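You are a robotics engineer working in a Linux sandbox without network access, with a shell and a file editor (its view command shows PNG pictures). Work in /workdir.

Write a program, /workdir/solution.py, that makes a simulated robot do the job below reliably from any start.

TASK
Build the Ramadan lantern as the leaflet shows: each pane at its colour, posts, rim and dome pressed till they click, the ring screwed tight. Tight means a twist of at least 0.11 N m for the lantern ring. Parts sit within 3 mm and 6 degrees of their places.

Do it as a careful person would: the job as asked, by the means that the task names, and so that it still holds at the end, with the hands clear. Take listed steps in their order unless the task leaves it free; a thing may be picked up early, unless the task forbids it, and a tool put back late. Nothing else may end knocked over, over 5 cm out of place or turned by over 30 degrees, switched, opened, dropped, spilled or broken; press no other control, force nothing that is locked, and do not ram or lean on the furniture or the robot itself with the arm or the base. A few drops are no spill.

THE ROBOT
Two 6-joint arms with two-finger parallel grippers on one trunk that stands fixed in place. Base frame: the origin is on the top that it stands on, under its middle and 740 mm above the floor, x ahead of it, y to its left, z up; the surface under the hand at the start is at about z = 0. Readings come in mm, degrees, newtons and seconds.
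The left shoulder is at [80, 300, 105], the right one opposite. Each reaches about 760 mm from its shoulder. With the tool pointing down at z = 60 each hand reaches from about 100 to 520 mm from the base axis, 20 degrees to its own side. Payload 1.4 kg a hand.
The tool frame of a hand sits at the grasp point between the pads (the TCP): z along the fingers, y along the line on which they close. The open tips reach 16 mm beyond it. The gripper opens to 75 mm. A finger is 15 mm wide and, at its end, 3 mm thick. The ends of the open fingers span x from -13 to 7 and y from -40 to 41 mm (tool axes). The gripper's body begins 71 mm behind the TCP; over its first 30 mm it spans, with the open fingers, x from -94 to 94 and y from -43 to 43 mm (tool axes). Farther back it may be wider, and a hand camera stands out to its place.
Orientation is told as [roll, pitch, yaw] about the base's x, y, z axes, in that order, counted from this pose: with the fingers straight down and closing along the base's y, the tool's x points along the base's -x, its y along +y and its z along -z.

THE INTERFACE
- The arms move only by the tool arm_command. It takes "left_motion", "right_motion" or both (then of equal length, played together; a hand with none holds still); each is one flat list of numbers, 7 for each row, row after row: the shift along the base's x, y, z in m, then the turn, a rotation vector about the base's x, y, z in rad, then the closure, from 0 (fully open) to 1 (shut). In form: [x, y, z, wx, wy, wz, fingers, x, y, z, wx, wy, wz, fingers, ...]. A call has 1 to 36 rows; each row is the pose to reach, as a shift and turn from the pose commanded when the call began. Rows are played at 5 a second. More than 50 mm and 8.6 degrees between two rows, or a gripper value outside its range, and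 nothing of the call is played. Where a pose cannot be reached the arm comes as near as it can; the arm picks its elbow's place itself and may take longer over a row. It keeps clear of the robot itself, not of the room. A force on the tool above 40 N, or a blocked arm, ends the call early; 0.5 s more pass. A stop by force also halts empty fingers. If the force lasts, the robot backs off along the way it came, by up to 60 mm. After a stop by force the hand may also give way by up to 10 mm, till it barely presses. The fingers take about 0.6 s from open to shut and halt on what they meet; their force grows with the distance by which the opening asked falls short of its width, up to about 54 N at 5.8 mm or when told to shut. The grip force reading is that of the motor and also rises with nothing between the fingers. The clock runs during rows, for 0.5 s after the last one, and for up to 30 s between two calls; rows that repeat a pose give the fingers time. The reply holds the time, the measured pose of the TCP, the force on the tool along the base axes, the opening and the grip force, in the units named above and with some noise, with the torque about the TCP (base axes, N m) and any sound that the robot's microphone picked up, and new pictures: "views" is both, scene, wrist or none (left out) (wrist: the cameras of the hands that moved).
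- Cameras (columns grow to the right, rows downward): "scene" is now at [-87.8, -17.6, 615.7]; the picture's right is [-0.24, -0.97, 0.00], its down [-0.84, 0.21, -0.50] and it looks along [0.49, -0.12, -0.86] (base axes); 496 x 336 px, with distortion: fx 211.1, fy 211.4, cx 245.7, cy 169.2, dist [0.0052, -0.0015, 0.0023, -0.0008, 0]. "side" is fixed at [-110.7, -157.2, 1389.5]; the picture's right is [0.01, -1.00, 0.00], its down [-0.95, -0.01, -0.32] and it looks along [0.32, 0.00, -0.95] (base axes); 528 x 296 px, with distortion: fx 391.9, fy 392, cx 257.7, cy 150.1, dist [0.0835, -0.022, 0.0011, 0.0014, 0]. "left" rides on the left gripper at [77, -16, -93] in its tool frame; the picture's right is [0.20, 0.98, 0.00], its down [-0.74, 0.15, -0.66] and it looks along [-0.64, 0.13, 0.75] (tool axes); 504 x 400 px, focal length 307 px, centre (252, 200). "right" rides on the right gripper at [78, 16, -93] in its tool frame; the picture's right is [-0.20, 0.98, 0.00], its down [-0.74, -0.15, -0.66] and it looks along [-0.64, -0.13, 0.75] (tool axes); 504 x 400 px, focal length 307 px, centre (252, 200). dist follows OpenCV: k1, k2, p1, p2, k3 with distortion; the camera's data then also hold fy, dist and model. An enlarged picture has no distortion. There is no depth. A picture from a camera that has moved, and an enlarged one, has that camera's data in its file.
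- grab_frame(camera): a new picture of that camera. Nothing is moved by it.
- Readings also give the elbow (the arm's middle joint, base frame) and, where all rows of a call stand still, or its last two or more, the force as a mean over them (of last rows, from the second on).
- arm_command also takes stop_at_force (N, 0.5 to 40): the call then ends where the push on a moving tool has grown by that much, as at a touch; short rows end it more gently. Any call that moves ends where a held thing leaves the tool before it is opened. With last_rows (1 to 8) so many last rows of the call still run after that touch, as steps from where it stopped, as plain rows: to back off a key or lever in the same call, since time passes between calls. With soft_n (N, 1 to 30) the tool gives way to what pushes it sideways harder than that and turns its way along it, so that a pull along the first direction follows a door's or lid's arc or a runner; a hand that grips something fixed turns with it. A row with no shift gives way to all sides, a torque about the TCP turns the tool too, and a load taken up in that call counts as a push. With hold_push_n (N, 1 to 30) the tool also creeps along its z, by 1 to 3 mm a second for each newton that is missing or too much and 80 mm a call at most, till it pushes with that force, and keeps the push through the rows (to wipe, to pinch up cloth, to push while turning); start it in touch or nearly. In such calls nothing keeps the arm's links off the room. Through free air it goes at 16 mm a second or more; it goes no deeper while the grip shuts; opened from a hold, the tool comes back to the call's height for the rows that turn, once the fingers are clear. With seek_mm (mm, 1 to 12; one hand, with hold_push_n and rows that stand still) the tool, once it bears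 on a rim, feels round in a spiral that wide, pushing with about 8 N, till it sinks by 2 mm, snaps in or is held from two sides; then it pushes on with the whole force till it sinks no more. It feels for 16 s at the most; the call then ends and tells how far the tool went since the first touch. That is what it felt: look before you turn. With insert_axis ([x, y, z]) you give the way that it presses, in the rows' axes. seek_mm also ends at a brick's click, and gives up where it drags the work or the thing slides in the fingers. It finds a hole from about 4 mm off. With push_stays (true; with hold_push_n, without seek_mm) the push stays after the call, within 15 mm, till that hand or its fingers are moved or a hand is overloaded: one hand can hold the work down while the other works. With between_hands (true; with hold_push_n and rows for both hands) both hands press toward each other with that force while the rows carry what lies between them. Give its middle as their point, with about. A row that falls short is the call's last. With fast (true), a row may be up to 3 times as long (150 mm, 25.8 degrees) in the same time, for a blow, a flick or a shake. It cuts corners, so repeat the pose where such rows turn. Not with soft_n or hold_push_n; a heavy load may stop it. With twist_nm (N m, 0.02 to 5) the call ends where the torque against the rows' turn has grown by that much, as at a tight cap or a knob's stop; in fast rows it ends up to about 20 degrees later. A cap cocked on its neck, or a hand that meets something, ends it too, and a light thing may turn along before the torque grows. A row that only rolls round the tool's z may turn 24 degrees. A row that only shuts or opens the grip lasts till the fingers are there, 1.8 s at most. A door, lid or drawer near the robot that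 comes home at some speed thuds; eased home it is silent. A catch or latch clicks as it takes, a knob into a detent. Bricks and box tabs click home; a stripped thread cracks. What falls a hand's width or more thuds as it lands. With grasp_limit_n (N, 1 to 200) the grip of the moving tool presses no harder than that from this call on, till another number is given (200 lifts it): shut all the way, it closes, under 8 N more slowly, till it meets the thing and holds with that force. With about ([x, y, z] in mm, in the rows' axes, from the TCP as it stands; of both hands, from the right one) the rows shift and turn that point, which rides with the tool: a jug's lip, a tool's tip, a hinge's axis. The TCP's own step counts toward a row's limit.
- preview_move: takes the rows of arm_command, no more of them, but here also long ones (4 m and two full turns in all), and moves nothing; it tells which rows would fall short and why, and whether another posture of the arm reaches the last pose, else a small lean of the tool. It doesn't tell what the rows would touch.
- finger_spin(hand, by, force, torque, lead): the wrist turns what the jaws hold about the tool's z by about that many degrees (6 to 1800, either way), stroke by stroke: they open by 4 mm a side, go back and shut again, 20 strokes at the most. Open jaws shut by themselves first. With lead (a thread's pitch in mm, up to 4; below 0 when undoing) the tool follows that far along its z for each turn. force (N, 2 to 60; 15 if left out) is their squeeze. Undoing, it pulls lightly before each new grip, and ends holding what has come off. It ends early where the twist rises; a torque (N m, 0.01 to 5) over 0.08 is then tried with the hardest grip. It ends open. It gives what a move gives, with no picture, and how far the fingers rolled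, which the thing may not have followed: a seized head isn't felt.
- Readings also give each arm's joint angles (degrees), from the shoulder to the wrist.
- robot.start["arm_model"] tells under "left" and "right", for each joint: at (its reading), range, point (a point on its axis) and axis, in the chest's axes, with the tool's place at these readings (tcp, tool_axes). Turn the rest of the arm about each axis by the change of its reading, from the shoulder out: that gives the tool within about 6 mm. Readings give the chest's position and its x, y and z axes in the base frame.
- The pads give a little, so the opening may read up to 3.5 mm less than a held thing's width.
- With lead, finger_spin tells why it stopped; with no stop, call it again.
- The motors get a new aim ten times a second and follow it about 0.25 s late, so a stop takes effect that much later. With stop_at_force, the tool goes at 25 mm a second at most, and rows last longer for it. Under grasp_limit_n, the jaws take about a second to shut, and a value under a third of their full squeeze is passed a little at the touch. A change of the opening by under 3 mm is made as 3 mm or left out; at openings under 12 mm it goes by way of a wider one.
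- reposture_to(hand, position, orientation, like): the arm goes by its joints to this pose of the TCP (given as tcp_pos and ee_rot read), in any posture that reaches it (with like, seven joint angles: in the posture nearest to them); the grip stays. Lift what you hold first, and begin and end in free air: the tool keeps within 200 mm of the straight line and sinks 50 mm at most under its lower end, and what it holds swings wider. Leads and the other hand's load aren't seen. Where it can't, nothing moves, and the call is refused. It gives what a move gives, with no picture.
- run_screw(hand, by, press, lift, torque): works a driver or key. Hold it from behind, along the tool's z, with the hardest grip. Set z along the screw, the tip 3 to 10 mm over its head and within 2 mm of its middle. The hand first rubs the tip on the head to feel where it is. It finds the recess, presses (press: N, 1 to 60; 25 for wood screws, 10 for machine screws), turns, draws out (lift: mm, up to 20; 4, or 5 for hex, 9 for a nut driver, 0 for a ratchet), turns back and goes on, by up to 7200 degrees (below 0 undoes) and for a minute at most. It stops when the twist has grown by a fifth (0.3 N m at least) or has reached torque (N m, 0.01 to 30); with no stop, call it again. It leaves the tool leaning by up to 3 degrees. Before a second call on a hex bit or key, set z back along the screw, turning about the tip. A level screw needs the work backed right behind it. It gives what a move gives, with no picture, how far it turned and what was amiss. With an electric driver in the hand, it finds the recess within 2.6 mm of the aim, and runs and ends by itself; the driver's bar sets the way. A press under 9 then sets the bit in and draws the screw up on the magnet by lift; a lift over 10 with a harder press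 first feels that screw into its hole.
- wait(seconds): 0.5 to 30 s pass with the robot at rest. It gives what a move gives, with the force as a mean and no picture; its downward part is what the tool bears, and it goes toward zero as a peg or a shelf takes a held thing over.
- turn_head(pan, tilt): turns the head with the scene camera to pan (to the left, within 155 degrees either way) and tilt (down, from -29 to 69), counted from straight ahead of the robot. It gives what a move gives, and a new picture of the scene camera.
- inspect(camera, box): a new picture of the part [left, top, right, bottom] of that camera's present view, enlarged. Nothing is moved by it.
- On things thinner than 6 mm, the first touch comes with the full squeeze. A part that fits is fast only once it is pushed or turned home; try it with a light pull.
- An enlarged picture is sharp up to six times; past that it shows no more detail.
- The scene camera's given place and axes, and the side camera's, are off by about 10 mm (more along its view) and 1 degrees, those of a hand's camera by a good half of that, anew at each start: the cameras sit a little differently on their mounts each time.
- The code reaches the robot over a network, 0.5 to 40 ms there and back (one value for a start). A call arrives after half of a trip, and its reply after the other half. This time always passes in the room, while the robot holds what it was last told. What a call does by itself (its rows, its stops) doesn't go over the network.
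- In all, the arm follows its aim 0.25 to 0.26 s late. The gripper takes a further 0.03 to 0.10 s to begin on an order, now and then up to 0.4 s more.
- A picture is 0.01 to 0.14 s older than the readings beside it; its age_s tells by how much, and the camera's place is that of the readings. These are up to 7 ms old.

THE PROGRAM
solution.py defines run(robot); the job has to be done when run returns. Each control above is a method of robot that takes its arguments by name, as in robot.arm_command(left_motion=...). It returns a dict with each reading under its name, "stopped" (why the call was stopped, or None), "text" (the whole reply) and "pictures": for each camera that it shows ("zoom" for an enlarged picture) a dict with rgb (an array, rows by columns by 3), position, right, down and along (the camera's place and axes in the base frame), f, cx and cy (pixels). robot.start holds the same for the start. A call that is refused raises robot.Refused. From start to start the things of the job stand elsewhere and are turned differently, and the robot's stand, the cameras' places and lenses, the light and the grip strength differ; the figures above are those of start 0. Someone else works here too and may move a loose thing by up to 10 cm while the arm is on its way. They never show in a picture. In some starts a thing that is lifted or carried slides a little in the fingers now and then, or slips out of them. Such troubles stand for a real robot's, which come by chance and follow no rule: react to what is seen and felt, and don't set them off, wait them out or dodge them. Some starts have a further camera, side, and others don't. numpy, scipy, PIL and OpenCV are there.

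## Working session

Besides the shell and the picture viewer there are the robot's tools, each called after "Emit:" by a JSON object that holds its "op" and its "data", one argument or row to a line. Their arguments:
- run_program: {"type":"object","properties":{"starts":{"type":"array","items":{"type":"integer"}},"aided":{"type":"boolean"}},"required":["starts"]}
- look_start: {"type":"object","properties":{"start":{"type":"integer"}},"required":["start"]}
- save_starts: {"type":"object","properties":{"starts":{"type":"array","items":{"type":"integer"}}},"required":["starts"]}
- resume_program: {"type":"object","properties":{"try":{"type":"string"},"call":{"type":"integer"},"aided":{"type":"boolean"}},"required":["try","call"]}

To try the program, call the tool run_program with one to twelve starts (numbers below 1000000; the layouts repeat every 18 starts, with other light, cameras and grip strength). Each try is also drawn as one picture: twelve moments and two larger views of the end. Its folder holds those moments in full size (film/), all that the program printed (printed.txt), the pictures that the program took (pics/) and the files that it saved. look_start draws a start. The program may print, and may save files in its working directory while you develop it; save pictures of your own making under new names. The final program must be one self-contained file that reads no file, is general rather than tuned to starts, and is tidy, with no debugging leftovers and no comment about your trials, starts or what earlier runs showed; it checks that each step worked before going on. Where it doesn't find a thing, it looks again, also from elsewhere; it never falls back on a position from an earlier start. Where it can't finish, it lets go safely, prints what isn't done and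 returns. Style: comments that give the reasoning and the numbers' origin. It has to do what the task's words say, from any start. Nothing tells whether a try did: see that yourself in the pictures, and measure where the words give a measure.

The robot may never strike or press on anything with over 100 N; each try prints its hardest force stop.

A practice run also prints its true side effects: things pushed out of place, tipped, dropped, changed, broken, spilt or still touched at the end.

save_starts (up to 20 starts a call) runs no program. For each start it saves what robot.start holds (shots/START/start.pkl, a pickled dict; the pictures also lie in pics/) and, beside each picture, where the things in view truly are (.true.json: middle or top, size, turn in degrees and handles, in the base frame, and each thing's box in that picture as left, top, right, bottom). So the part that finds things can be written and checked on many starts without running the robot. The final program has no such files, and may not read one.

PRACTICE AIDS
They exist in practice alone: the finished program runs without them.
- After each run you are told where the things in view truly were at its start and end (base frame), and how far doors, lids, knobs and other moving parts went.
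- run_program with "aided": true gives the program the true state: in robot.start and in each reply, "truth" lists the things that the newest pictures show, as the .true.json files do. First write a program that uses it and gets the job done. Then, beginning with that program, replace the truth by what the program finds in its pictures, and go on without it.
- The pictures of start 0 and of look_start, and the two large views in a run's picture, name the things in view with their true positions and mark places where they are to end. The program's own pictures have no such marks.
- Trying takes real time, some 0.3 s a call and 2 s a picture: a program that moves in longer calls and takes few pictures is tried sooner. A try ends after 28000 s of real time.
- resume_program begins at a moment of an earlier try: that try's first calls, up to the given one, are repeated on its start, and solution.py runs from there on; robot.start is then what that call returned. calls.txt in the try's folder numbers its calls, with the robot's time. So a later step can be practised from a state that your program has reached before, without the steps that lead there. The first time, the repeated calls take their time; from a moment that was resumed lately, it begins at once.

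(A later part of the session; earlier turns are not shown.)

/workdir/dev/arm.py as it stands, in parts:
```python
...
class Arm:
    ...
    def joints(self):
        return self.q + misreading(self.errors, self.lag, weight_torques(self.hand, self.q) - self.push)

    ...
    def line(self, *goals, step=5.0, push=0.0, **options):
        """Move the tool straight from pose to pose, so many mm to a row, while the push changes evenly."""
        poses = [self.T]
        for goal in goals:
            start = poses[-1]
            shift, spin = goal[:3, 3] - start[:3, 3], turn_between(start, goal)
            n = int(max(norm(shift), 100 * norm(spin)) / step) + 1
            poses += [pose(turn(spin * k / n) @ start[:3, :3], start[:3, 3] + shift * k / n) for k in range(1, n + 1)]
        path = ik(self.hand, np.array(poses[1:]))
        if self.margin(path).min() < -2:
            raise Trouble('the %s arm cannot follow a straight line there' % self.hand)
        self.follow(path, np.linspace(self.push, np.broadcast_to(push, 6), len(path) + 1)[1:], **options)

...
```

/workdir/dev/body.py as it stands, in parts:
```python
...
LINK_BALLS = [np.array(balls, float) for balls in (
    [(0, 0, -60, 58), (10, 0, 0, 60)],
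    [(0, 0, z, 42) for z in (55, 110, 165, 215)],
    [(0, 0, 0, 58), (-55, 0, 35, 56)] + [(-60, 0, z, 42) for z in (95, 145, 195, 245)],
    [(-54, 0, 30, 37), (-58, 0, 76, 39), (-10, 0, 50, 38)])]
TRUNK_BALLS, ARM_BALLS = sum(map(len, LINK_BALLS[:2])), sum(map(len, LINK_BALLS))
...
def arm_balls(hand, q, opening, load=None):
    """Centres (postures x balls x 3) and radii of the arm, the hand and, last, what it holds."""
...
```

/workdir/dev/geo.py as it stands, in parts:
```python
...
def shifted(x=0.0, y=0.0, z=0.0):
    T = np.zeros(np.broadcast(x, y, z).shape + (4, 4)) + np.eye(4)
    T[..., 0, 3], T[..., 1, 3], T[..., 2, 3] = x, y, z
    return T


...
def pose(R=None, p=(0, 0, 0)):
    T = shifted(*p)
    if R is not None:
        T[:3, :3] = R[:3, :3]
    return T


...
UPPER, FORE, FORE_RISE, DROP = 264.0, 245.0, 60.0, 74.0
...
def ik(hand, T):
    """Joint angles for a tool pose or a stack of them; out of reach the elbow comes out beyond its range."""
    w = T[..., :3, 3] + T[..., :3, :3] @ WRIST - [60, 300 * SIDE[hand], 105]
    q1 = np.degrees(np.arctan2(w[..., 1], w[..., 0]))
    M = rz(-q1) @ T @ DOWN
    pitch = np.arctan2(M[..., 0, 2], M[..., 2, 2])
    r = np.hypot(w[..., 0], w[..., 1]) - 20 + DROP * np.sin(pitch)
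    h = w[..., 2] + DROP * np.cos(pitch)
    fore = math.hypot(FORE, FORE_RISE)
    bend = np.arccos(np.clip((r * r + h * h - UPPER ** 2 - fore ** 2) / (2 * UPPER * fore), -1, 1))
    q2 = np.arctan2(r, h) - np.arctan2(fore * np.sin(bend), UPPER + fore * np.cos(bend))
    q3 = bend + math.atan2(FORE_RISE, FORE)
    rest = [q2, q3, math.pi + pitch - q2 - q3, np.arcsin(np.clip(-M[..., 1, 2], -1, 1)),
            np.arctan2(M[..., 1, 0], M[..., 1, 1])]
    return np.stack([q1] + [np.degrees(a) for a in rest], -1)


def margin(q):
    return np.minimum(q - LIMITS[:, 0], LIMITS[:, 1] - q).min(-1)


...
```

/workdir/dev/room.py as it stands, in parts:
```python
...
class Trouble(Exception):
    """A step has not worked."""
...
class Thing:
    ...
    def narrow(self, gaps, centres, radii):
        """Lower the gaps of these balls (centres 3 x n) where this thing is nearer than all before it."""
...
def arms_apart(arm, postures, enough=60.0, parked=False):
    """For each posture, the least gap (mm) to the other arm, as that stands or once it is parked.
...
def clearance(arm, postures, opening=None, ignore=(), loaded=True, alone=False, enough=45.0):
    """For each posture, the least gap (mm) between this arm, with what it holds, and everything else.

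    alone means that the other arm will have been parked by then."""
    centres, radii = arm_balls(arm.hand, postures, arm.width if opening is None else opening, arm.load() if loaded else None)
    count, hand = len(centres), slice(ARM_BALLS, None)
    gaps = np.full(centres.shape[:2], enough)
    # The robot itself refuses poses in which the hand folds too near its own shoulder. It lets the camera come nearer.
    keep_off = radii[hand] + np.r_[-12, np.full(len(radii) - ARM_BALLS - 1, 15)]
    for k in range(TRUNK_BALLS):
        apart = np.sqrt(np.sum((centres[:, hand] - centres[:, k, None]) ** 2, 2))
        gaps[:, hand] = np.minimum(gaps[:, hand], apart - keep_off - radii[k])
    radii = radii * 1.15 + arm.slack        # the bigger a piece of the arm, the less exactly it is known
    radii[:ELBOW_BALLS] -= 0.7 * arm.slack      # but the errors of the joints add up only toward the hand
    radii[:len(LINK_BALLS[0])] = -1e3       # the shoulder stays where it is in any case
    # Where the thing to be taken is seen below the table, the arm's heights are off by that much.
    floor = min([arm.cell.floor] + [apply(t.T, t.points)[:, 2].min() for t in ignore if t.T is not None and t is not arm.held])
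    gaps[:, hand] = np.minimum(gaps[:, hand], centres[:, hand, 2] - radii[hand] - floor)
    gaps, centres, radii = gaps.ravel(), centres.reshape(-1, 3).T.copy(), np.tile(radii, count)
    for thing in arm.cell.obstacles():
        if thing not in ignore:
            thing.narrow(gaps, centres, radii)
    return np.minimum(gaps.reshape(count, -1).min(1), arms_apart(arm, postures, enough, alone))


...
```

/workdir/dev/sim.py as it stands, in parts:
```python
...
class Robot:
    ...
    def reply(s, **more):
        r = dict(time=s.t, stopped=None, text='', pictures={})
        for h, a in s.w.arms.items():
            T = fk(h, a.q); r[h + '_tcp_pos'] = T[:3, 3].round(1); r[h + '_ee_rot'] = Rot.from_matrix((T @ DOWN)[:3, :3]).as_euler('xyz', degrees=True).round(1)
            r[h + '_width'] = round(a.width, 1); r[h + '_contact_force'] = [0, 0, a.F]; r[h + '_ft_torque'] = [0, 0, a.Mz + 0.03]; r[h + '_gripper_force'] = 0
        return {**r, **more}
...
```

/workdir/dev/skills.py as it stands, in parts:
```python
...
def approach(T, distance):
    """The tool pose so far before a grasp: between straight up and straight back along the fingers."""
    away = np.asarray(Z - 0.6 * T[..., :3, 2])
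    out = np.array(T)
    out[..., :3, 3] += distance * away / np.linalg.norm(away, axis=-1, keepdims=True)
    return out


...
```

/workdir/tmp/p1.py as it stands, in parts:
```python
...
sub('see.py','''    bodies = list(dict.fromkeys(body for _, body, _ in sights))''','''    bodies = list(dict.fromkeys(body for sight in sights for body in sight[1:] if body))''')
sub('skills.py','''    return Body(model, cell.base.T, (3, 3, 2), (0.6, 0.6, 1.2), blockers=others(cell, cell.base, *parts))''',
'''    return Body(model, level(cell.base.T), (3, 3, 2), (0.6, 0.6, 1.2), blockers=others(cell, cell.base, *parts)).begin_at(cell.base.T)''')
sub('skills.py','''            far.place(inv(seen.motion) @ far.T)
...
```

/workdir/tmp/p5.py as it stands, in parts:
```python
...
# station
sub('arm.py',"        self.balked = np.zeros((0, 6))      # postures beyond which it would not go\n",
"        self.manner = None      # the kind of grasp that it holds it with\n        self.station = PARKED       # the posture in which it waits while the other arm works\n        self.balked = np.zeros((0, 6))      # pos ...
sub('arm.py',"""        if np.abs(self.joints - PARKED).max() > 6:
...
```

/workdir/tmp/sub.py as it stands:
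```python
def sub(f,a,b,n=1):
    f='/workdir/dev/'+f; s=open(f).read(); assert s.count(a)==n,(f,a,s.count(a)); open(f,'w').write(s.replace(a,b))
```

```bash
cd /workdir && cat dev/steps.py | sed -n 381,700p; cat dev/main.py dev/head.py; grep -n "walls" dev/*.py | grep -v "^dev/t" | head -20
```

```text
    confirm(arm if rim.clicked else press_collar(cell, rim), rim)


def set_dome(cell, dome):
    arm, seat = fetch(cell, dome, 20)
    bring(arm, shifted(z=20) @ seat)
    any(press(arm, seat, (12, 20, 27, 34)) for _ in pecks(arm, shifted(z=COLLAR_TOP - RIM_PLATE) @ seat))
    leave(arm, 17)


def set_crown(cell, crown):
    arm, seat = fetch(cell, crown, 30)
    crown.model = crown_model(False)
    bring(arm, shifted(z=30) @ seat)
    any(lower(arm, seat, 2) for _ in pecks(arm, shifted(z=STUD_TOP - KNOB_TOP) @ seat))
    leave(arm, 16)


def turning_range(arm, ring, grasp, opening):
    """The middle and the width (degrees) of the widest range through which the arm can turn this grasp on the stud."""
    yaws = np.arange(0, 360, 5)
    poses = arm.cell.base.T @ shifted(z=5) @ ring.place @ rz(yaws) @ grasp
    ok = ease(arm, poses, opening, [ring]) + 0.03 * np.abs(ik(arm.hand, poses)[:, 5]) > 9
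    runs = [np.cumprod(np.roll(ok, -k)).sum() for k in range(len(yaws))]
    return yaws[np.argmax(runs)] + 2.5 * (max(runs) - 1), 5.0 * (max(runs) - 1)


def set_ring(cell, ring):
    """Hold the ring by its nut, bear on the stud with it and turn till the thread has caught."""
    arm, _ = fetch(cell, ring, 15, shifted(z=5) @ rz(np.arange(0, 360, 10)))
    middle, width = turning_range(arm, ring, inv(arm.grip), arm.width)
    note('range', middle, width)
    sweep = min(45, width)
    start = ring.place @ rz(middle + sweep / 2)
    entry = shifted(z=RING_ENTRY) @ start
    bring(arm, shifted(z=20) @ start)
    arm.fingers(0, gently=True)     # the thread has to be able to set the nut straight between the pads
    for _ in range(6):
        hover(arm, shifted(z=2.5) @ entry)
        arm.line(tool_for(arm, shifted(z=-3) @ entry), step=1.5, touching=True)
        arm.line(tool_for(arm, shifted(z=-3) @ entry), step=0.5, push=downward(arm, 3), touching=True)
        measure(arm, ring)
        off = offset(arm, start)
        note('on stud', off, arm.force)
        if norm(off[:2]) < 4:       # the turning also rubs it toward the middle, where it drops over the stud
            for turned in np.linspace(0, sweep, 5)[1:]:
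                height = min(off[2], offset(arm, start)[2]) - 1
                way = [tool_for(arm, shifted(z=height) @ start @ rz(-a)) for a in (turned - sweep / 8, turned)]
                arm.line(*way, step=6, push=downward(arm, 3), touching=True)
            note('turned', offset(arm, start))
        arm.relax()
        before = offset(arm, start)[2]
        if cell.all_clicked():      # the arm is so soft here that a pull of 1.5 N lifts what is loose by over 5 mm
            arm.line(shifted(z=2) @ arm.T, step=1, push=downward(arm, -1.5), touching=True)
        rise = offset(arm, start)[2] - before
        measure(arm, ring)
        off = offset(arm, start)
        note('pulled', rise, off, arm.force)
        arm.relax()
        if rise < 2.5 and norm(off[:2]) < 4.5 and off[2] < RING_ENTRY - 0.5:
            ring.seat = shifted(z=RING_ENTRY - 3) @ start @ rz(off[5])
            return leave(arm, 30)       # wide enough to pass the loop
        arm.line(shifted(z=max(RING_ENTRY + 5 - off[2], 1)) @ arm.T, step=3)
    raise Trouble("the ring's thread does not catch")


def tighten(cell, ring):
    """Screw the ring down in quarter turns, taking its loop by the faces and by the edges in turn.

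    A hard grip lets every jolt of the arm through to the dome's click, so it is kept for the last 3 mm."""
    def tool(yaw):
        return cell.base.T @ shifted(z=height) @ ring.place @ rz(yaw) @ grasp

    def sweep(first, last, **options):
        arm.line(*[tool(yaw) for yaw in np.linspace(first, last, int(abs(first - last) / 8) + 2)[1:]], rest=0, **options)

    def hand_yaw():
        return end + wrap(heading((inv(cell.base.T @ ring.place) @ arm.T @ inv(grasp))[:, 0]) - end)

    def twist():
        return arm.torque[2] + np.cross(arm.T[:3, 3] - ring.T[:3, 3], arm.force)[2] / 1000

    def creep():
        """Go on in small steps. Of the reading, 0.06 N m are friction and 0.03 noise; it rises by a good 0.01 N m a
        degree once the ring is seated. So 3 degrees past a steady 0.22 N m, the twist is about 0.2 N m."""
        first, readings = hand_yaw(), [0, 0]
        for yaw in np.arange(first - 1.5, max(first - 30, end - 4), -1.5):
            arm.line(tool(yaw), step=3, touching=True)
            readings.append(twist())
            steady = np.median(readings[-3:])
            note('creep', yaw, hand_yaw(), twist(), arm.width)
            if arm.width < arm.held_width - 0.5:        # the loop is working its way out of the pads
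                return steady >= 0.19
            if steady >= 0.22:
                arm.line(tool(yaw - 3), step=3, touching=True)
                note('final', hand_yaw(), twist(), arm.width)
                return True
        return False

    # The loop's edges belong in the middle of the pads; for its faces the pads have to lie on its near arc.
    grasp, _ = grasps = [held_at((0, 0, RING_LOOP), 60, pad) for pad in ((0, 0, 10), (-1.5, 0, 7))]
    arm = max(cell.arms.values(), key=lambda arm: turning_range(arm, ring, grasp, 60)[1])
    end = turning_range(arm, ring, grasp, 60)[0] - 50
    note('range', arm.hand, turning_range(arm, ring, grasp, 60))
    seat = inv(ring.place) @ ring.seat
    height, yaw = seat[2, 3], heading(seat[:, 0])
    arm.closure = 1 - 60 / FULL_OPENING
    arm.travel(approach(tool(end + 45), 40))
    for stroke in range(48):        # the thread has under 7 turns of 1 mm
        if stroke % 3 == 0:
            found = measure(arm, ring, 0 if stroke else 4)
            if not found.good(0.4):
                ring.holder = None
                raise Trouble('the ring is not seen on its stud')
            seat = inv(cell.base.T @ ring.place) @ found.T
            # Each picture tells the height to 1.5 mm only, but the thread tells exactly how it changes.
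            height, yaw = height + (seat[2, 3] - height) / min(2 + stroke / 3, 5), heading(seat[:, 0])
        begin = end + 8 + (yaw - end - 8) % 90
        grasp, low = grasps[round((begin - yaw) / 90) % 2], height < 3
        if stroke:
            sweep(hand_yaw(), begin, step=14)
        else:
            arm.line(approach(tool(begin), 40), tool(begin))
        arm.settle(tool(begin), (0, 0, 10), 2.5, 1)
        arm.fingers(0, gently=not low)
        note('stroke', stroke, height, yaw, begin - end, arm.width, apply(arm.T, (0, 0, 10)) - apply(tool(begin), (0, 0, 10)))
        ring.holder = None
        arm.hold(ring, inv(arm.T) @ cell.base.T @ shifted(z=height) @ ring.place @ rz(yaw))
        try:
            if not (2 < arm.width < 8 or 33 < arm.width < 39):
                raise Trouble('the fingers missed the ring')
            try:
                sweep(begin, end, step=7 if low else 14, touching=True, twist_nm=0.12,
                      push=downward(arm, 1.5 if height > 5 else 0))
                resists = twist() >= 0.15
            except Stopped:
                resists = True
            note('   end', hand_yaw() - end, twist(), arm.force, arm.width, resists)
            ring.tight = resists and low and creep()
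            if arm.push.any():
                arm.relax(1)
        finally:
            turned = begin - hand_yaw()
            height, yaw, arm.held = height - turned / 360, yaw - turned, None
            cell.set_in(ring, cell.base, shifted(z=height) @ ring.place @ rz(yaw))
            arm.fingers(60)
        if ring.tight or not cell.all_clicked():
            break
    with contextlib.suppress(Trouble):
        sweep(hand_yaw(), end + 45, step=14)
        arm.line(approach(arm.T, 40))
    if not cell.all_clicked():
        raise Trouble('a click has come undone')
    if not ring.tight:
        raise Trouble('the ring does not get tight')


# ---------------------------------------------------------------- the job

class Part(Thing):
    """A part of the lantern: its place on the base, the step that sets it there, and how it is taken.

    The spare holds are only for moving it on the table. A part that can fall over has a hold across it for that
    case, and then its last rest is the lying one."""

    def __init__(self, name, model, turns, place, step, hold, spare=(), across=None, clicks=False, rests=(np.eye(4),)):
        super().__init__(name, model, turns=turns, rests=rests)
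        self.place, self.step, self.hold, self.spare, self.across, self.clicks = place, step, hold, list(spare), across, clicks
        self.spins, self.tight = step is set_ring, False
        self.poor_giver = None      # the arm that has failed to pass it to the other one
        if step is set_pane:        # a pane is the same either way up
            self.alike = np.vstack([self.alike, shifted(z=PANE_HEIGHT) @ ry(180) @ self.alike])

    @property
    def fallen(self):
        return self.across is not None and abs(self.T[2, 2]) < 0.5


def make_parts():
    """All parts in the leaflet's order. The more upright the hand, the stiffer the arm, hence the cost of a tilt."""
    def hold(poses, tilts, *sizes):
        tilts = np.array(tilts, float)
        return Hold(poses(tilts), 0.4 * np.abs(tilts), *sizes)

    def lying(height, width, thickness, leans, yaw=0):
        """The holds from above on a lying part, near its foot. With these leans the other hand has room at its top."""
        def across(leans, rolls):
            depths = thickness / 2 - 0.8 - 5.8 * np.abs(np.sin(np.radians(leans)))      # the fingertips are 11.6 mm wide
            poses = rz(yaw) @ shifted(depths) @ held_at((0, 0, height), 90 + leans, (1.2, 0, TIP)) @ rz(rolls)[:, None]
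            return Hold(poses, 0.4 * np.abs(leans), width + 14, width, 2.0)

        return {'across': across(np.array(leans), [0]), 'spare': [across(np.arange(-24, 25, 12), [0, 180])]}

    rim_foot = BASE_TOP + POST_HEIGHT
    crown_foot = rim_foot + RIM_PLATE + KNOB_TOP
    # Close to a wall there is room for the gripper's body only if the hand leans sideways.
    leans, tilts = np.meshgrid((0, -10, 10, -15, 15, -20, 20, -25, 25), np.arange(0, 51, 10))
    candle = Hold(shifted(z=47) @ rx(leans) @ held_at((0, 0, 0), tilts), 0.3 * tilts + 0.5 * np.abs(leans), 33, 22)
    pane = hold(lambda t: held_at((0, 0, PANE_HEIGHT - 12), t), (15, 20, 25, 30, 35, 40, 50), 22, 4)
    # A post is taken by its pin. From above the hand's camera tells its height badly; beyond 25 degrees it may lose its foot.
    tilts = np.array([15, 20, 25, 30, 35, 42, 50])
    post = Hold(on_axis(POST_HEIGHT, tilts, 2.8), 8 + 0.4 * abs(tilts - 20) + np.maximum(tilts - 25, 0), 9, 4.6, 2.0)
    rim = hold(lambda t: np.array([held_at((0, side * COLLAR_OUT, RIM_PLATE + 1.5), t, (7, 0, TIP)) for side in (1, -1)]),
               (10, 20, 30, 40), 16, 2.5)       # by a wall of its collar
    dome = hold(lambda t: rz([0, 20, 40])[:, None] @ on_axis(63, t), (25, 30, 35, 40, 45), 44, 23.8)       # by its knob
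    crown = hold(lambda t: on_axis(2.5, t), (30, 35, 40, 45), 54, 34)
    nut = hold(lambda t: rz(90) @ held_at((0, 0, 6), 90 - t, (2.5, 0, 12.5)), (0, 5, 10, 15, 20), 36, 22.4)
    return [
        Part('candle', CANDLE, 24, shifted(z=WELL_FLOOR), set_candle, candle, rests=[np.eye(4), ry(90)],
             **lying(11, 22, 22, (0, -12, 12))),
        *[Part('pane', pane_model('glass'), 2, None, set_pane, pane, rests=[rx(-90)], **lying(15, 42, 4, (12, 18), 90))
          for _ in range(6)],
        *[Part('post', POST, 24, rz(60 * k) @ shifted(PIN_OUT, 0, BASE_TOP), set_post, post,
               clicks=True, rests=[np.eye(4), ry(90)], **lying(32, 11, 11, (0, 12))) for k in range(6)],
        Part('rim', RIM, 6, shifted(z=rim_foot), set_rim, rim, clicks=True),
        Part('dome', dome_model(), 6, shifted(z=rim_foot + RIM_PLATE), set_dome, dome,
             [hold(lambda t: rz([0, 30])[:, None] @ on_axis(65, t), (-10, 0, 12), 44, 23.8)], clicks=True),
        Part('crown', crown_model(True), 24, shifted(z=crown_foot), set_crown, crown,
             [hold(lambda t: on_axis(3.5, t), (-10, 0, 15), 50, 34)]),
        # The ring lies on the edges of its nut and its loop, 12 degrees past the level.
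        Part('ring', ring_model(), 2, shifted(z=crown_foot + CROWN_HEIGHT), set_ring, nut,
             [hold(lambda t: shifted(z=6) @ rx(102) @ rz([90, -90])[:, None] @ held_at((0, 0, 0), t, (1, 0, 11)),
                   (-15, 0, 15, 30), 36, 22.4)], rests=[rx(-102)])]


def survey_room(cell, base):
    """Find the walls and the base, and the errors of the arms and cameras by that and by things far from it."""
    if not cell.marks:
        cell.lens['scene'] = cell.call('turn_head', pan=next(cell.pans), tilt=52)['pictures']['scene']
    views = head_views(cell)
    find_room(cell, views, cell.leaflet, 8.0)
    locate(cell, base, views)
    calibrate(cell, base, 4)
    views = head_views(cell)
    find_room(cell, views, cell.leaflet, 15.0)
    for thing in cell.racks + [part for part in cell.parts if part.step is set_dome]:
        cell.park()
        if pick_out(cell, thing, views, thing.rests[:1]):
            calibrate(cell, thing, 2)


def survey_table(cell, base):
    """Find all the rest, and which pane belongs in which slot."""
    views = head_views(cell)
    find_room(cell, views, cell.leaflet, 2.0)
    for thing in cell.racks + sorted((p for p in cell.parts if p.holder is None), key=lambda p: -p.radius):
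        locate(cell, thing, views)
    cell.park()
    marks = read_marks(cell)
    for pane, slot in zip(cell.parts_in(cell.racks[0]), match_panes(cell, cell.racks[0], marks)):
        pane.name, pane.model = marks[slot] + ' pane', pane_model(marks[slot])
        pane.place = rz(60 * slot + 30) @ shifted(SLOT_OUT, 0, WELL_FLOOR) @ rz(90)
    base.model, cell.floor = base_model(marks), 0.0


def set_part(cell, part):
    cell.fitting = part
    check_table(cell)
    if part.holder is not cell.base:
        part.step(cell, part)
    if part.step in (set_crown, set_ring) and not cell.all_clicked():
        press_again(cell)
    if part.step is set_ring and not part.tight:
        tighten(cell, part)


def furnish(cell):
    cell.parts, cell.leaflet = make_parts(), Thing('leaflet', LEAFLET)
    cell.racks = [Thing('pane rack', PANE_RACK), Thing('post rack', POST_RACK)]
    cell.things += cell.parts + cell.racks + [cell.leaflet]
    for rack, step in zip(cell.racks, (set_pane, set_post)):
        for part, y in zip([p for p in cell.parts if p.step is step], RACK_PLACES):
            part.holder, part.seat = rack, shifted(0, y, RACK_FLOOR)


def in_order(cell):
    """The parts in the leaflet's order. Of panes and posts the far places come first, so that none hides the next one.

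    The posts are taken from right to left: the one nearest the leaflet may need its rack pulled, by one of the others."""
    def nearness(place):
        return -norm(apply(cell.base.T, place[:3, 3]) - cell.left.shoulder)

    posts = cell.parts_in(cell.racks[1])
    for post, place in zip(sorted(posts, key=lambda p: p.T[1, 3]), sorted((p.place for p in posts), key=nearness)):
        post.place = place
    steps = [part.step for part in cell.parts]
    return sorted(cell.parts, key=lambda p: (steps.index(p.step), nearness(p.place)))


def build(cell):
    for arm in cell.arms.values():      # the fingertips may begin just between the tops of the panes
        with contextlib.suppress(Trouble):
            arm.line(shifted(z=20) @ arm.T @ ry(-6))
    for step in (survey_room, survey_table, set_base):
        persist(cell, cell.base, step)
    for part in in_order(cell):
        persist(cell, part, set_part)


def clear_hands(cell):
    """Set down what is still held, and park the arms."""
    for _ in range(3):
        for arm in cell.arms.values():
            with contextlib.suppress(Trouble, ValueError):
                free_hands(cell)
                if arm.held:
                    set_aside(arm)
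                arm.park()


def run(robot):
    cell = Cell(robot)
    furnish(cell)
    try:
        build(cell)
        print('The lantern is built.')
    except Exception as trouble:
        missing = [part.name for part in cell.parts if part.holder is not cell.base]
        missing += ['the clicks'] * (not cell.all_clicked()) + ['tightening the ring'] * (not cell.parts[-1].tight)
        print('Giving up: %s. Not done: %s.' % (trouble, ', '.join(missing)))
    finally:
        clear_hands(cell)
"""Builds the Ramadan lantern in the leaflet's order: candle, panes, posts, rim, dome, crown and ring.

The arms are soft and their readings are off by millimetres, so nothing is placed by the readings alone:
  - The robot first measures its own errors, by looking at things on the table with all three cameras.
  - Each part is found by fitting its outline to pictures, and seen once more just before it is taken.
  - Over the lantern, the held part and the lantern are fitted in the same pictures. The part is rubbed into its
    opening and pressed till the microphone hears its click; then it is let go and seen to sit in its place.
  - A step that fails is begun again, once the part has been found anew.
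"""
dev/cell.py:17:        self.walls, self.racks, self.parts, self.site = [], [], [], None     # the site is where the base is to stand
dev/cell.py:25:        return [t for t in self.things + self.walls if t.T is not None and t not in (self.left.held, self.right.held)]
dev/dbg.py:48:              walls=[(w.name, w.points, w.T, w.slack) for w in cell.walls])
dev/dbg.py:52:    cell.walls = [Thing(n, [Piece(None, P)], T, s) for n, P, T, s in st['walls']]
dev/find.py:4:TABLE_WIDTH = 1120.0        # between the side walls, as measured where the head saw both well
dev/find.py:211:    """How well the wall in about this direction shows, and its pose: it is where the table's grey meets the walls' colour."""
dev/find.py:226:    """Note the three walls, the leaflet's stand, which is taken to be solid behind the sheet, and the room's rear.
dev/find.py:229:    cell.walls, whole = [], cell.look('scene')
dev/find.py:236:    cell.walls = [Thing('stand', [Piece(None, np.vstack([leaflet.points, leaflet.points + 150 * X]))], leaflet.T),
dev/find.py:238:    for wall in cell.walls:
dev/parts.py:33:def six_walls(outer, inner, bottom, top):
dev/parts.py:69:RIM = six_walls(69.25, 40.25, 0, RIM_PLATE) + six_walls(42.8, 40.25, RIM_PLATE, COLLAR_TOP)
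dev/see.py:69:# counted from the table's own grey. Brass has u 0.3 and v 0.9, wood 0.3 and 0.45; wax and the walls
dev/see.py:226:    # shiny parts, but it is all there is to tell wax from the table and the walls.
dev/sim.py:65:        a, b, c = L['walls']; w.walls = [Thing('wall', [Piece('wall', block((0, 400), (-1500, 1500), (0, 1500)))], rz(h) @ shifted(d)) for h, d in ((0, a), (90, b), (-90, -c))]
dev/sim.py:231:        items = [(s.table, np.eye(4))] + [(t.model, t.T) for t in w.walls + w.things if t.name != 'mast'] + [b for a in w.arms.values() for b in arm_blockers(a.hand, a.joints, a.width)[-1 if a.hand == name else 0:]]
dev/steps.py:607:    """Find the walls and the base, and the errors of the arms and cameras by that and by things far from it."""
```

```bash
cd /workdir && cat tmp/h.py | head -40; ls runs | tail -14; grep -n -B12 -A6 "cannot follow a straight" runs/060_start1076/log.txt | cut -c1-260 | head -60
```

```text
import sys,glob,os
src=open('/workdir/solution.py').read()
exec(src); DBG['draw']=False
def note(*a,**k): pass
def state(run,pat,k=0):
    cell=Cell(type('R',(),{'start':pickle.load(open('/workdir/shots/0/start.pkl','rb'))})); furnish(cell)
    f=sorted(glob.glob('/workdir/runs/%s/%s.pkl'%(run,pat))); load_state(cell,f[k]); return cell
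def whyl(arm,q,opening=None,ignore=()):
    out={}
    for t in arm.cell.obstacles():
        if t not in ignore: out[t.name]=min(out.get(t.name,99),clearance(arm,q,opening,[o for o in arm.cell.obstacles() if o is not t],loaded=False,alone=True)[0])
    out['self/floor']=clearance(arm,q,opening,arm.cell.obstacles(),loaded=False,alone=True)[0]
    return [(k,round(float(v),1)) for k,v in sorted(out.items(),key=lambda kv:kv[1])[:3]]
import json
def loadpic(f):
    d=json.load(open(f[:-4]+'.json')); d['rgb']=cv2.imread(f)[:,:,::-1].copy(); return d
@functools.lru_cache(None)
def picmap(run):
    calls=[int(l.split()[0]) for l in open(f'/workdir/runs/{run}/calls.txt') if l.split()[3:4]==['inspect']]
    fs=sorted(glob.glob(f'/workdir/runs/{run}/pics/*_zoom.png'),key=lambda f:int(os.path.basename(f).split('_')[0]))
    return dict(zip(calls,fs))
059_start1070
059_start1071
060_start1072
060_start1073
060_start1074
060_start1075
060_start1076
060_start1077
060_start1078
060_start1079
060_start1080
060_start1081
060_start1082
060_start1083
886-c711 LEFT post [-0.57 -0.56 1.46 -0.28 0.09 -1.01] 0.71 66 
887-c711 ===== set_part post 0 1061.80 
888-c712 see scene base [193.3 48.8 -1.3 -0.3 0.1 -3.7] [2.7 -0.2 -1.7 -0.4 -0.6 -0.5] 0.66 291 #326@712
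889-c713 see scene rim [327.7 144.5 -2.6 0.1 0.5 -29.6] [1.94 1.17 1.05 -0.11 -0.01 -0.04] 0.88 63 #327@713
890-c714 see scene dome [208.8 -315.4 0 0 0 -33.2] [0 0 0 0 0 0.] 0.00 0 #328@714
891-c715 see scene crown [307.8 -518.5 0 0 0 -54.5] [0 0 0 0 0 -0.] 0.00 0 #329@715
892-c716 see scene ring [314.1 -470.5 13.3 -102 0 13.7] [0 0 0 -0 0 0.] 0.00 0 #330@716
893-c716 grasp post right [-1.5 0 107.5 180 20 180.] [39.5 41.1 52 67.4 1.7 5.2] 
894-c718 see right post [432.3 9.5 2.5 0.6 1.5 45.] [2.6 0.8 -0 0.7 1.2 0.] 0.99 103 #331@718
895-c720 see right post [433.2 10.4 3.4 0.5 1.8 45.] [1.14 0.03 0.92 -0.09 0.27 -0.01] 0.99 108 #332@720
896-c724 at grasp [2.7 0.6 -0.5 0.1 0.6 0.] 
897-c725 closed 3.00 60.30 
898:c725 TROUBLE post the right arm cannot follow a straight line there line:1030 < grab:1669 < fetch:2216 < set_post:2255 < set_part:2586 < guarded:2707 
899-c725 ===== set_part post 1 1077.20 
900-c727 see scene base [193.2 48.8 -1 -0.3 0.1 -3.7] [2.6 -0.2 -1.4 -0.3 -0.6 -0.5] 0.67 294 #333@727
901-c728 see scene rim [327.4 144.3 -2.1 0.3 0.2 -29.7] [1.79 0.82 1.58 0.1 -0.32 -0.17] 0.87 178 #334@728
902-c729 see scene dome [208.8 -315.4 0 0 0 -33.2] [0 0 0 0 0 0.] 0.00 0 #335@729
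903-c730 see scene crown [305.6 -519.1 0.5 -0 -0.2 -54.5] [-0.8 -2.2 0.5 -0 -0.2 -0.] 1.00 56 #336@730
904-c731 see scene ring [311.4 -470.2 14.5 -102.1 -0 14.1] [-2.6 -1.3 0.6 -0.1 -0.3 -0.1] 0.49 118 #337@731
--
931-c751    #344@749
932-c751    #345@750
933-c751    #346@751
934-c751 LEFT post [2.1 -0.1 0 -0 -1.4 -2.6] 0.93 115 
935-c751 ===== set_part post 0 1107.40 
936-c752 see scene base [192.7 48.9 -0.9 -0.2 0.4 -3.2] [1.13 0.85 -0.56 -0.29 -0.1 -0.08] 0.94 150 #347@752
937-c753 see scene rim [326 143.5 -3.7 0.2 0.5 -29.9] [0.98 -0.57 0.02 0 -0 -0.36] 0.00 0 #348@753
938-c754 see scene dome [207.9 -317.1 -0.6 -0.2 0.4 -33.3] [0.2 -1.87 -0.63 -0.2 0.45 -0.1] 0.99 144 #349@754
939-c755 see scene crown [307.8 -518.5 0 0 0 -54.5] [0 0 0 0 0 -0.] 0.00 0 #350@755
940-c756 see scene ring [314.1 -470.5 13.3 -102 0 13.7] [0 0 0 -0 0 0.] 0.00 0 #351@756
941-c756 grasp post right [-3 0 107.6 180 25 180.] [43 42.2 51.1 62 0.7 1.8] 
942-c758 see right post [441.4 54.5 3.2 0.9 3.5 45.] [12.6 -2 1 1 3.2 0.] 0.97 114 #352@758
943:c758 TROUBLE post the right arm cannot follow a straight line there line:1030 < take:1616 < grab:1668 < fetch:2216 < set_post:2255 < set_part:2586 < guarded:2707 
944-c758 ===== set_part post 1 1112.70 
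945-c761 see left post rack [442.7 -41.5 0.4 -0.1 -0.1 -2.5] [11.7 11.4 2.7 0.2 -0.2 -2.5] 0.98 277 #353@761
946-c763 see left post [450.1 56 2.8 -0.1 -0.1 -2.5] [3.2 -2.3 -2.5 -0 -0 0.] 0.99 77 #354@763
947-c764 see scene base [192.9 48.9 -1.4 -0.1 0.2 -3.2] [1.37 0.92 -1.03 -0.19 -0.34 -0.16] 0.75 324 #355@764
948-c765 see scene rim [327.4 144.3 -2.1 0.1 0.1 -29.7] [1.81 0.89 1.58 -0.04 -0.36 -0.19] 0.87 178 #356@765
949-c766 see scene dome [208.3 -317.7 -1.5 -0.3 0.4 -33.4] [0.8 -2.2 -1.5 -0.3 0.4 -0.2] 0.93 253 #357@766
```

```bash
cd /workdir && grep -l "cannot follow a straight" runs/05[1-9]*/log.txt runs/06*/log.txt | xargs -I{} sh -c 'echo {}; grep "cannot follow a straight" {} | cut -c1-220'; cat tmp/w2.py
```

```text
runs/053_start1039/log.txt
c799 TROUBLE post the right arm cannot follow a straight line there line:1030 < settle:1038 < hover:1842 < pecks:1862 < <genexpr>:2245 < set_post:2245 < set_part:2574 
runs/057_start1059/log.txt
c840 TROUBLE ring the left arm cannot follow a straight line there line:1030 < let_go:1715 < leave:1939 < set_ring:2381 < set_part:2579 < guarded:2700 
runs/060_start1076/log.txt
c725 TROUBLE post the right arm cannot follow a straight line there line:1030 < grab:1669 < fetch:2216 < set_post:2255 < set_part:2586 < guarded:2707 
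c758 TROUBLE post the right arm cannot follow a straight line there line:1030 < take:1616 < grab:1668 < fetch:2216 < set_post:2255 < set_part:2586 < guarded:2707 
runs/060_start1077/log.txt
c840 TROUBLE ring the left arm cannot follow a straight line there line:1030 < let_go:1720 < leave:1944 < set_ring:2388 < set_part:2586 < guarded:2707 
exec(open('/workdir/tmp/h.py').read())
R=[]
for d in sorted(glob.glob('runs/05[1379]_start*')+glob.glob('runs/060_start*')+['runs/043_start1017']):
    try: cell=state(d[5:],'s*_end'); J=np.loadtxt(d+'/joints.txt')
    except Exception as e: print(d,'skip'); continue
    if '057_start1050' in d: continue
    for h,q in(('left',J[:,1:7]),('right',J[:,7:13])):
        c,rad=arm_balls(h,q,3); c,rad=c[:,2:ARM_BALLS],rad[2:ARM_BALLS]
        for w in cell.walls:
            g=np.full(c.shape[:2],99.).ravel(); w.narrow(g,c.reshape(-1,3).T.copy(),np.tile(rad,len(c))); g=g.reshape(c.shape[:2]); g[J[:,0]<95]=99
            k,b=np.unravel_index(np.argmin(g),g.shape); R.append((g.min(),d[5:],h,w.name,round(heading(w.T[:,0])),int(J[k,0]),q[k],b+2,(g.min(1)<0).sum()))
R.sort(key=lambda x:x[0])
for x in R[:22]: print('%.1f'%x[0],*x[1:])
```

```bash
cd /workdir && cat dev/parts.py | sed -n 1,74p | grep -n -i "rack" ; cat > tmp/q3.py <<'E'
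import glob,re
import numpy as np
R=[]
for d in sorted(glob.glob('runs/05[1379]_start*')+glob.glob('runs/060_start*')):
    try: J=np.loadtxt(d+'/joints.txt')
    except: continue
    for h,q in(('left',J[:,1:7]),('right',J[:,7:13])):
        k=np.argmin(q[:,2]); R.append((q[k,2],d[5:],h,int(J[k,0]),q[k].round(0)))
R.sort(key=lambda x:x[0])
for x in R[:14]: print('%.1f'%x[0],*x[1:])
G=[]
for f in glob.glob('runs/05[1379]_start*/log.txt')+glob.glob('runs/060_start*/log.txt'):
    for l in open(f):
        m=re.match(r'c\d+ grasp (.*) (left|right) \[.*\] \[(.*)\]',l)
        if m: q=[float(x) for x in m[3].split()]; G.append((q[2],f[5:18],m[1],m[2],q))
G.sort()
print(len(G))
for g in G[:16]: print(*g)
E
python3 tmp/q3.py
```

```text
12:RACK_PLACES = np.arange(100, -101, -40)
13:RACK_FLOOR = 5.0
70:PANE_RACK = [Piece('wood', block((-32, 32), (-116.5, 116.5), (0, 22)))]
71:POST_RACK = [Piece('wood', block((-23.7, 23.7), (-118, 118), (0, 27.7)))]
23.0 060_start1076 right 726 [39. 54. 23. 81.  2.  6.]
26.0 060_start1074 left 78 [-58.  48.  26.  82. -17. -68.]
27.4 053_start1038 left 78 [-58.  47.  27.  82. -18. -68.]
28.4 057_start1056 left 77 [-58.  47.  28.  81. -18. -69.]
28.7 057_start1053 right 57 [ 74.  53.  29.  77. -36. -44.]
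28.8 057_start1057 right 57 [53. 45. 29. 82. 10. 66.]
29.4 057_start1050 right 60 [36. 46. 29. 81. 23. 75.]
29.5 059_start1050 right 60 [36. 46. 30. 82. 22. 75.]
29.8 051_start1035 right 57 [ 74.  51.  30.  78. -36. -44.]
30.5 053_start1039 right 57 [53. 43. 30. 81. 10. 66.]
30.9 051_start1037 right 57 [37. 45. 31. 81. 23. 75.]
31.4 053_start1037 right 57 [37. 45. 31. 81. 23. 75.]
32.1 060_start1073 right 57 [36. 45. 32. 80. 23. 75.]
36.1 060_start1080 left 79 [-59.  48.  36.  59. -30. -32.]
1194
51.1 060_start1076 post right [43.0, 42.2, 51.1, 62.0, 0.7, 1.8]
51.9 057_start1058 post right [38.8, 41.0, 51.9, 67.0, 2.0, 5.1]
52.0 059_start1069 post right [39.3, 41.7, 52.0, 61.4, 2.5, 5.8]
52.0 060_start1076 post right [39.5, 41.1, 52.0, 67.4, 1.7, 5.2]
54.7 051_start1037 post left [-37.7, 39.7, 54.7, 60.3, -2.3, -5.3]
55.3 059_start1069 post left [-38.4, 39.8, 55.3, 59.9, -2.5, -5.4]
55.4 051_start1032 post left [-39.8, 39.4, 55.4, 60.2, -0.7, -2.4]
55.5 053_start1037 post left [-39.5, 39.5, 55.5, 60.3, -1.3, -3.0]
55.9 053_start1037 post left [-35.9, 38.6, 55.9, 65.8, -2.2, -6.5]
55.9 059_start1050 post left [-39.5, 38.9, 55.9, 60.3, -0.7, -2.6]
56.2 059_start1050 post right [40.5, 38.7, 56.2, 59.8, -3.1, -7.0]
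56.5 057_start1048 post left [-33.0, 38.0, 56.5, 65.7, -3.0, -9.9]
56.7 057_start1055 post left [-39.3, 38.4, 56.7, 59.8, -1.5, -3.3]
56.9 057_start1055 post left [-35.6, 37.6, 56.9, 65.4, -2.4, -6.9]
57.1 051_start1028 post right [38.5, 38.5, 57.1, 59.8, -2.7, -6.6]
57.1 057_start1048 post left [-36.7, 38.3, 57.1, 59.7, -2.3, -6.2]
```

```bash
cd /workdir && grep -h "leant" runs/*/log.txt | cut -c1-330 | head -8; grep -c "leant" runs/*/log.txt | grep -v ":0"; cat dev/dbg.py | sed -n 1,45p | cut -c1-200
```

```text
c321   TEXT ['the left forearm leant on something, up to 11 N'] 
c322   TEXT ['the left forearm leant on something, up to 12 N'] 
c323   TEXT ['the left forearm leant on something, up to 7 N'] 
c324   TEXT ['the left forearm leant on something, up to 9 N'] 
c325   TEXT ['the left forearm leant on something, up to 9 N'] 
c360   TEXT ['the left forearm leant on something, up to 7 N'] 
c361   TEXT ['the left forearm leant on something, up to 10 N'] 
c362   TEXT ['the left forearm leant on something, up to 8 N'] 
runs/039_start39/log.txt:10
runs/039_start40/log.txt:8
runs/039_start43/log.txt:3
runs/039_start46/log.txt:26
runs/039_start51/log.txt:6
runs/039_start53/log.txt:4
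runs/043_start1014/log.txt:2
runs/043_start1017/log.txt:2
runs/060_start1079/log.txt:5
# ---- dev only
import pickle, time, traceback, os, warnings; warnings.simplefilter("ignore")
np.set_printoptions(precision=2, suppress=True, linewidth=200)
DBG = dict(n=0, t0=time.time(), truth={}, time=0, calls=0, draw=True, stop=None, go_on=True)
def show(T): return np.r_[T[:3, 3], Rot.from_matrix(T[:3, :3]).as_euler('xyz', degrees=True)]
def fmt(a):
    if isinstance(a, tuple): a = np.array(a, float)
    if isinstance(a, np.ndarray): return ' '.join(str((show(a) if a.shape == (4, 4) else a).round(1 if a.size and np.abs(a).max() > 2 else 2)).split()).replace('[ ', '[').replace(' ]', ']').replace('.
    return '%.2f' % a if isinstance(a, float) else str(a)
def where(e): return ' < '.join('%s:%d' % (f.name, f.lineno) for f in traceback.extract_tb(e.__traceback__)[:0:-1][:7])
def drawn(v, items, blockers=()):
    im = np.clip(v.rgb[:, :, ::-1] * 1.25, 0, 255).astype(np.uint8).copy()
    for model, T, *bl in items:
        P, n, c = outline(v, model, T, bl[0] if bl else blockers)
        if not len(P): continue
        uv = v.project(apply(T, P)); off, cl = find_edges(v, uv, n, c, 3); kk = v.f / max(60, np.median(v.depth(apply(T, P))))
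        for p, o, k in zip(uv, off, cl):
            cv2.circle(im, tuple(np.round(p * 8).astype(int)), 6, (0, 255, 0) if k > 0.17 and abs(o) < max(1.2, .4 * kk) else (255, 0, 255), -1, cv2.LINE_AA, 3)
    return im
def note(*a, view=None, items=(), blockers=()):
    tag = ''
    if view is not None and DBG['draw']:
        DBG['n'] += 1; tag = '#%d@%d' % (DBG['n'], view.call)
        cv2.imwrite('v%03d.jpg' % DBG['n'], drawn(view, items, blockers), [cv2.IMWRITE_JPEG_QUALITY, 85])
    with open('log.txt', 'a') as f: print('c%d' % DBG['calls'], *map(fmt, a), tag, file=f)
_call = Cell.call
def _logged(self, control, **k):
    DBG['calls'] += 1
    t = time.time(); r = _call(self, control, **k); DBG[control] = DBG.get(control, 0) + time.time() - t; DBG['last'] = r if 'left_contact_force' in r else DBG.get('last'); DBG['time'] = r.get('time',
    if r.get('truth'):
        with open('truth.txt', 'a') as f: print(DBG['calls'], [(t['name'], t.get('centre'), t.get('yaw'), t.get('size')) for t in (r['truth']['things'] if isinstance(r['truth'], dict) else r['truth'])
    if control == 'arm_command':
        with open('joints.txt', 'a') as f: print(DBG['calls'], *np.r_[self.left.joints, self.right.joints, self.left.width, self.right.width].round(1), file=f)
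    extra = [l for l in r['text'].split('\n') if l and not l.startswith(('time', 'left_', 'right_', 'chest', 'head', 'right j', 'left j', 'stops so', 'hardest press'))]
    if control == 'arm_command' and (extra or r['stopped']) or r.get('heard'): note('  TEXT', extra)
    return r
Cell.call = _logged
_look = Cell.look
def _looked(self, *a, **k):
    v = _look(self, *a, **k); v.call = DBG['calls']; return v
Cell.look = _looked
def save_state(cell, name, kind='s'):
    plain = lambda o, keys: {k: getattr(o, k) for k in keys if hasattr(o, k)}
    ix = lambda t: cell.things.index(t) if t else None
    st = dict(calls=DBG['calls'], cell=dict(plain(cell, ('floor', 'head_error', 'marks', 'site', 'clicks') + ('sightings',) * (kind == 's')), lens={k: {**{a: b for a, b in v.items() if a != 'rgb'}, 'r
```

```bash
cd /workdir && grep -n -B6 -A4 "leant" runs/060_start1079/log.txt | grep -v "   #" | cut -c1-250 | head -60
```

```text
835-c625   far scene [-1.26 -0.09 -0.33] 0.84 114 
836-c626   far right [0.93 0.15 1.18] 0.94 195 
837-c626 held 0 [-0.85 0.22 0.71] [0.01 0.95 0.] 0.81 105 rel [-27.6 46.6 43.3 -0 0.8 -60.] 
841:c627   TEXT ['the left forearm leant on something, up to 23 N'] 
842:c628   TEXT ['the left forearm leant on something, up to 25 N'] 
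843-c628 hover 3.27 [0.4 -0.2 -4.2 0.1 0.9 -0.2] 
844-c629 lantern [0.09 1.05 1.15] [-0.14 0.29 0.12] 0.88 170 0.17 
845-c630   far scene [-1.33 -1.06 -0.34] 0.85 117 
846-c631   far right [0.89 -0.87 1.03] 0.95 193 
847-c631 held 0 [-1.14 0.17 0.91] [0.3 2.5 -0.2] 0.88 134 rel [-29.9 50.4 36 -0.3 3.4 -60.3] 
851:c632   TEXT ['the left forearm leant on something, up to 44 N', 'stopped in row 3 (left hand): the arm was blocked (forearm on something outside); the commanded pose is now the measured one'] 
852-c632 TROUBLE post the left arm fell short: stopped in row 3 (left hand): the arm was blocked (forearm on something outside); the commanded pose is now the measured one follow:988 < line:1031 < settle:1038 < hover:1848 < pecks:1870 < <genexpr>:225
853-c632 ===== set_part post 1 913.70 
854:c633   TEXT ['the left forearm leant on something, up to 8 N'] 
855-c633 route 22.00 100 4 3 
856:c634   TEXT ['the left forearm leant on something, up to 5 N'] 
857-c641 see left post [268.1 316.9 0.1 -1.7 2.4 3.] [-9.4 8 -0.5 -1.2 -0.2 -0.1] 0.48 46 #291@641
858-c642 see scene base [229.8 31.5 1.2 -0.1 -0 1.8] [-1.47 0 -0.03 0.11 -0.24 -1.18] 0.79 299 #292@642
859-c643 see scene post [271.1 317 0.5 -1.8 2.4 3.] [3 -0.1 0.5 -0 -0 -0.] 0.22 8 #293@643
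860-c654 see scene post [266.4 315.1 5.5 -127.7 89.9 -110.1] [0 0.6 5.4 0.3 0.1 -0.1] 1.00 56 #294@654
```

```bash
cd /workdir && rm -rf dev_060 && cp -r dev dev_060 && cat > tmp/e1.py <<'E'
import sys; sys.path.insert(0,'tmp')
from sub import sub
sub('geo.py','''def margin(q):
''','''def outreach(q):
    """How far the wrist is ahead of the shoulder's upright axis."""
    upper, fore, drop = np.moveaxis(np.radians(np.cumsum(q[..., 1:4], -1)), -1, 0)
    return 20 + UPPER * np.sin(upper) + FORE * np.sin(fore) - FORE_RISE * np.cos(fore) + DROP * np.sin(drop)


def margin(q):
''')
sub('room.py','''    return np.minimum(gaps.reshape(count, -1).min(1), arms_apart(arm, postures, enough, alone))
''','''    # With the wrist near the shoulder's axis, the robot may swing the whole arm round to reach a pose.
    return np.min([gaps.reshape(count, -1).min(1), arms_apart(arm, postures, enough, alone),
                   outreach(np.atleast_2d(postures)) - 30], 0)


def wall_gaps(arm, postures):
    """For each posture, the least gap (mm) between the arm's bare links and the walls."""
    centres, radii = (a[..., len(LINK_BALLS[0]):ARM_BALLS] for a in (lambda c, r: (np.moveaxis(c, 2, 0), r))(*arm_balls(arm.hand, postures, arm.width)))
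''')
E
sed -i '/^def wall_gaps/,$d' tmp/e1.py && cat >> tmp/e1.py <<'E'
def wall_gaps(arm, postures):
    """For each posture, the least gap (mm) between the arm's bare links and the walls."""
    centres, radii = arm_balls(arm.hand, postures, arm.width)
    moving = slice(len(LINK_BALLS[0]), ARM_BALLS)
    centres, radii = centres[:, moving].reshape(-1, 3).T, np.tile(radii[moving], len(postures))
    gaps = np.full(len(radii), 10.0)
    for wall in arm.cell.walls:
        wall.narrow(gaps, centres, radii)
    return gaps.reshape(len(postures), -1).min(1)
''')
sub('arm.py','''            return reply['stopped'] or 'out of reach'
''','''            return reply['stopped'] or 'out of reach'
        return 'it leant on something' if 'leant on' in reply['text'] else None
''')
sub('arm.py','''if why == 'out of reach' or 'blocked' in why and not touching:''','''if why == 'out of reach' or 'leant' in why or 'blocked' in why and not touching:''')
sub('arm.py','''    def line(self, *goals, step=5.0, push=0.0, **options):
        """Move the tool straight from pose to pose, so many mm to a row, while the push changes evenly."""
''','''    def line(self, *goals, step=5.0, push=0.0, partly=False, **options):
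        """Move the tool straight from pose to pose, so many mm to a row, while the push changes evenly.

        If partly, it will do to go as far as the joints and the walls allow."""
''')
sub('arm.py','''        path = ik(self.hand, np.array(poses[1:]))
        if self.margin(path).min() < -2:
            raise Trouble('the %s arm cannot follow a straight line there' % self.hand)
''','''        path = ik(self.hand, np.array(poses))
        # The balls that stand for the elbow reach some 13 mm beyond it, of which half are kept in hand.
        gaps, spare = wall_gaps(self, path), self.margin(path)
        free = np.logical_and.accumulate(((spare > np.clip(spare[0], -2, 1 if partly else -2))
                                          & (gaps > min(gaps[0] - 1, -6)))[1:])
        if not free[0 if partly else -1]:
            raise Trouble('the %s arm cannot follow a straight line there' % self.hand)
        path = path[1:][free]
''')
sub('skills.py','''        choice.arm.line(shifted(z=30) @ choice.arm.T)
''','''        choice.arm.line(shifted(z=30) @ choice.arm.T, partly=True)
''')
sub('skills.py','''    arm.line(approach(arm.T, away))
    return part
''','''    arm.line(approach(arm.T, away), partly=True)
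    return part
''')
E
cat tmp/sub.py; python3 tmp/e1.py && grep -n "def line" -A22 dev/arm.py
```

```text
def sub(f,a,b,n=1):
    f='/workdir/dev/'+f; s=open(f).read(); assert s.count(a)==n,(f,a,s.count(a)); open(f,'w').write(s.replace(a,b))
167:    def line(self, *goals, step=5.0, push=0.0, partly=False, **options):
168-        """Move the tool straight from pose to pose, so many mm to a row, while the push changes evenly.
169-
170-        If partly, it will do to go as far as the joints and the walls allow."""
171-        poses = [self.T]
172-        for goal in goals:
173-            start = poses[-1]
174-            shift, spin = goal[:3, 3] - start[:3, 3], turn_between(start, goal)
175-            n = int(max(norm(shift), 100 * norm(spin)) / step) + 1
176-            poses += [pose(turn(spin * k / n) @ start[:3, :3], start[:3, 3] + shift * k / n) for k in range(1, n + 1)]
177-        path = ik(self.hand, np.array(poses))
178-        # The balls that stand for the elbow reach some 13 mm beyond it, of which half are kept in hand.
179-        gaps, spare = wall_gaps(self, path), self.margin(path)
180-        free = np.logical_and.accumulate(((spare > np.clip(spare[0], -2, 1 if partly else -2))
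181-                                          & (gaps > min(gaps[0] - 1, -6)))[1:])
182-        if not free[0 if partly else -1]:
183-            raise Trouble('the %s arm cannot follow a straight line there' % self.hand)
184-        path = path[1:][free]
185-        self.follow(path, np.linspace(self.push, np.broadcast_to(push, 6), len(path) + 1)[1:], **options)
186-
187-    def settle(self, goal, point=(0, 0, 0), within=0.8, tries=3):
188-        """Correct in free air until this point of the tool is where the goal pose has it."""
189-        for k in range(tries):
```

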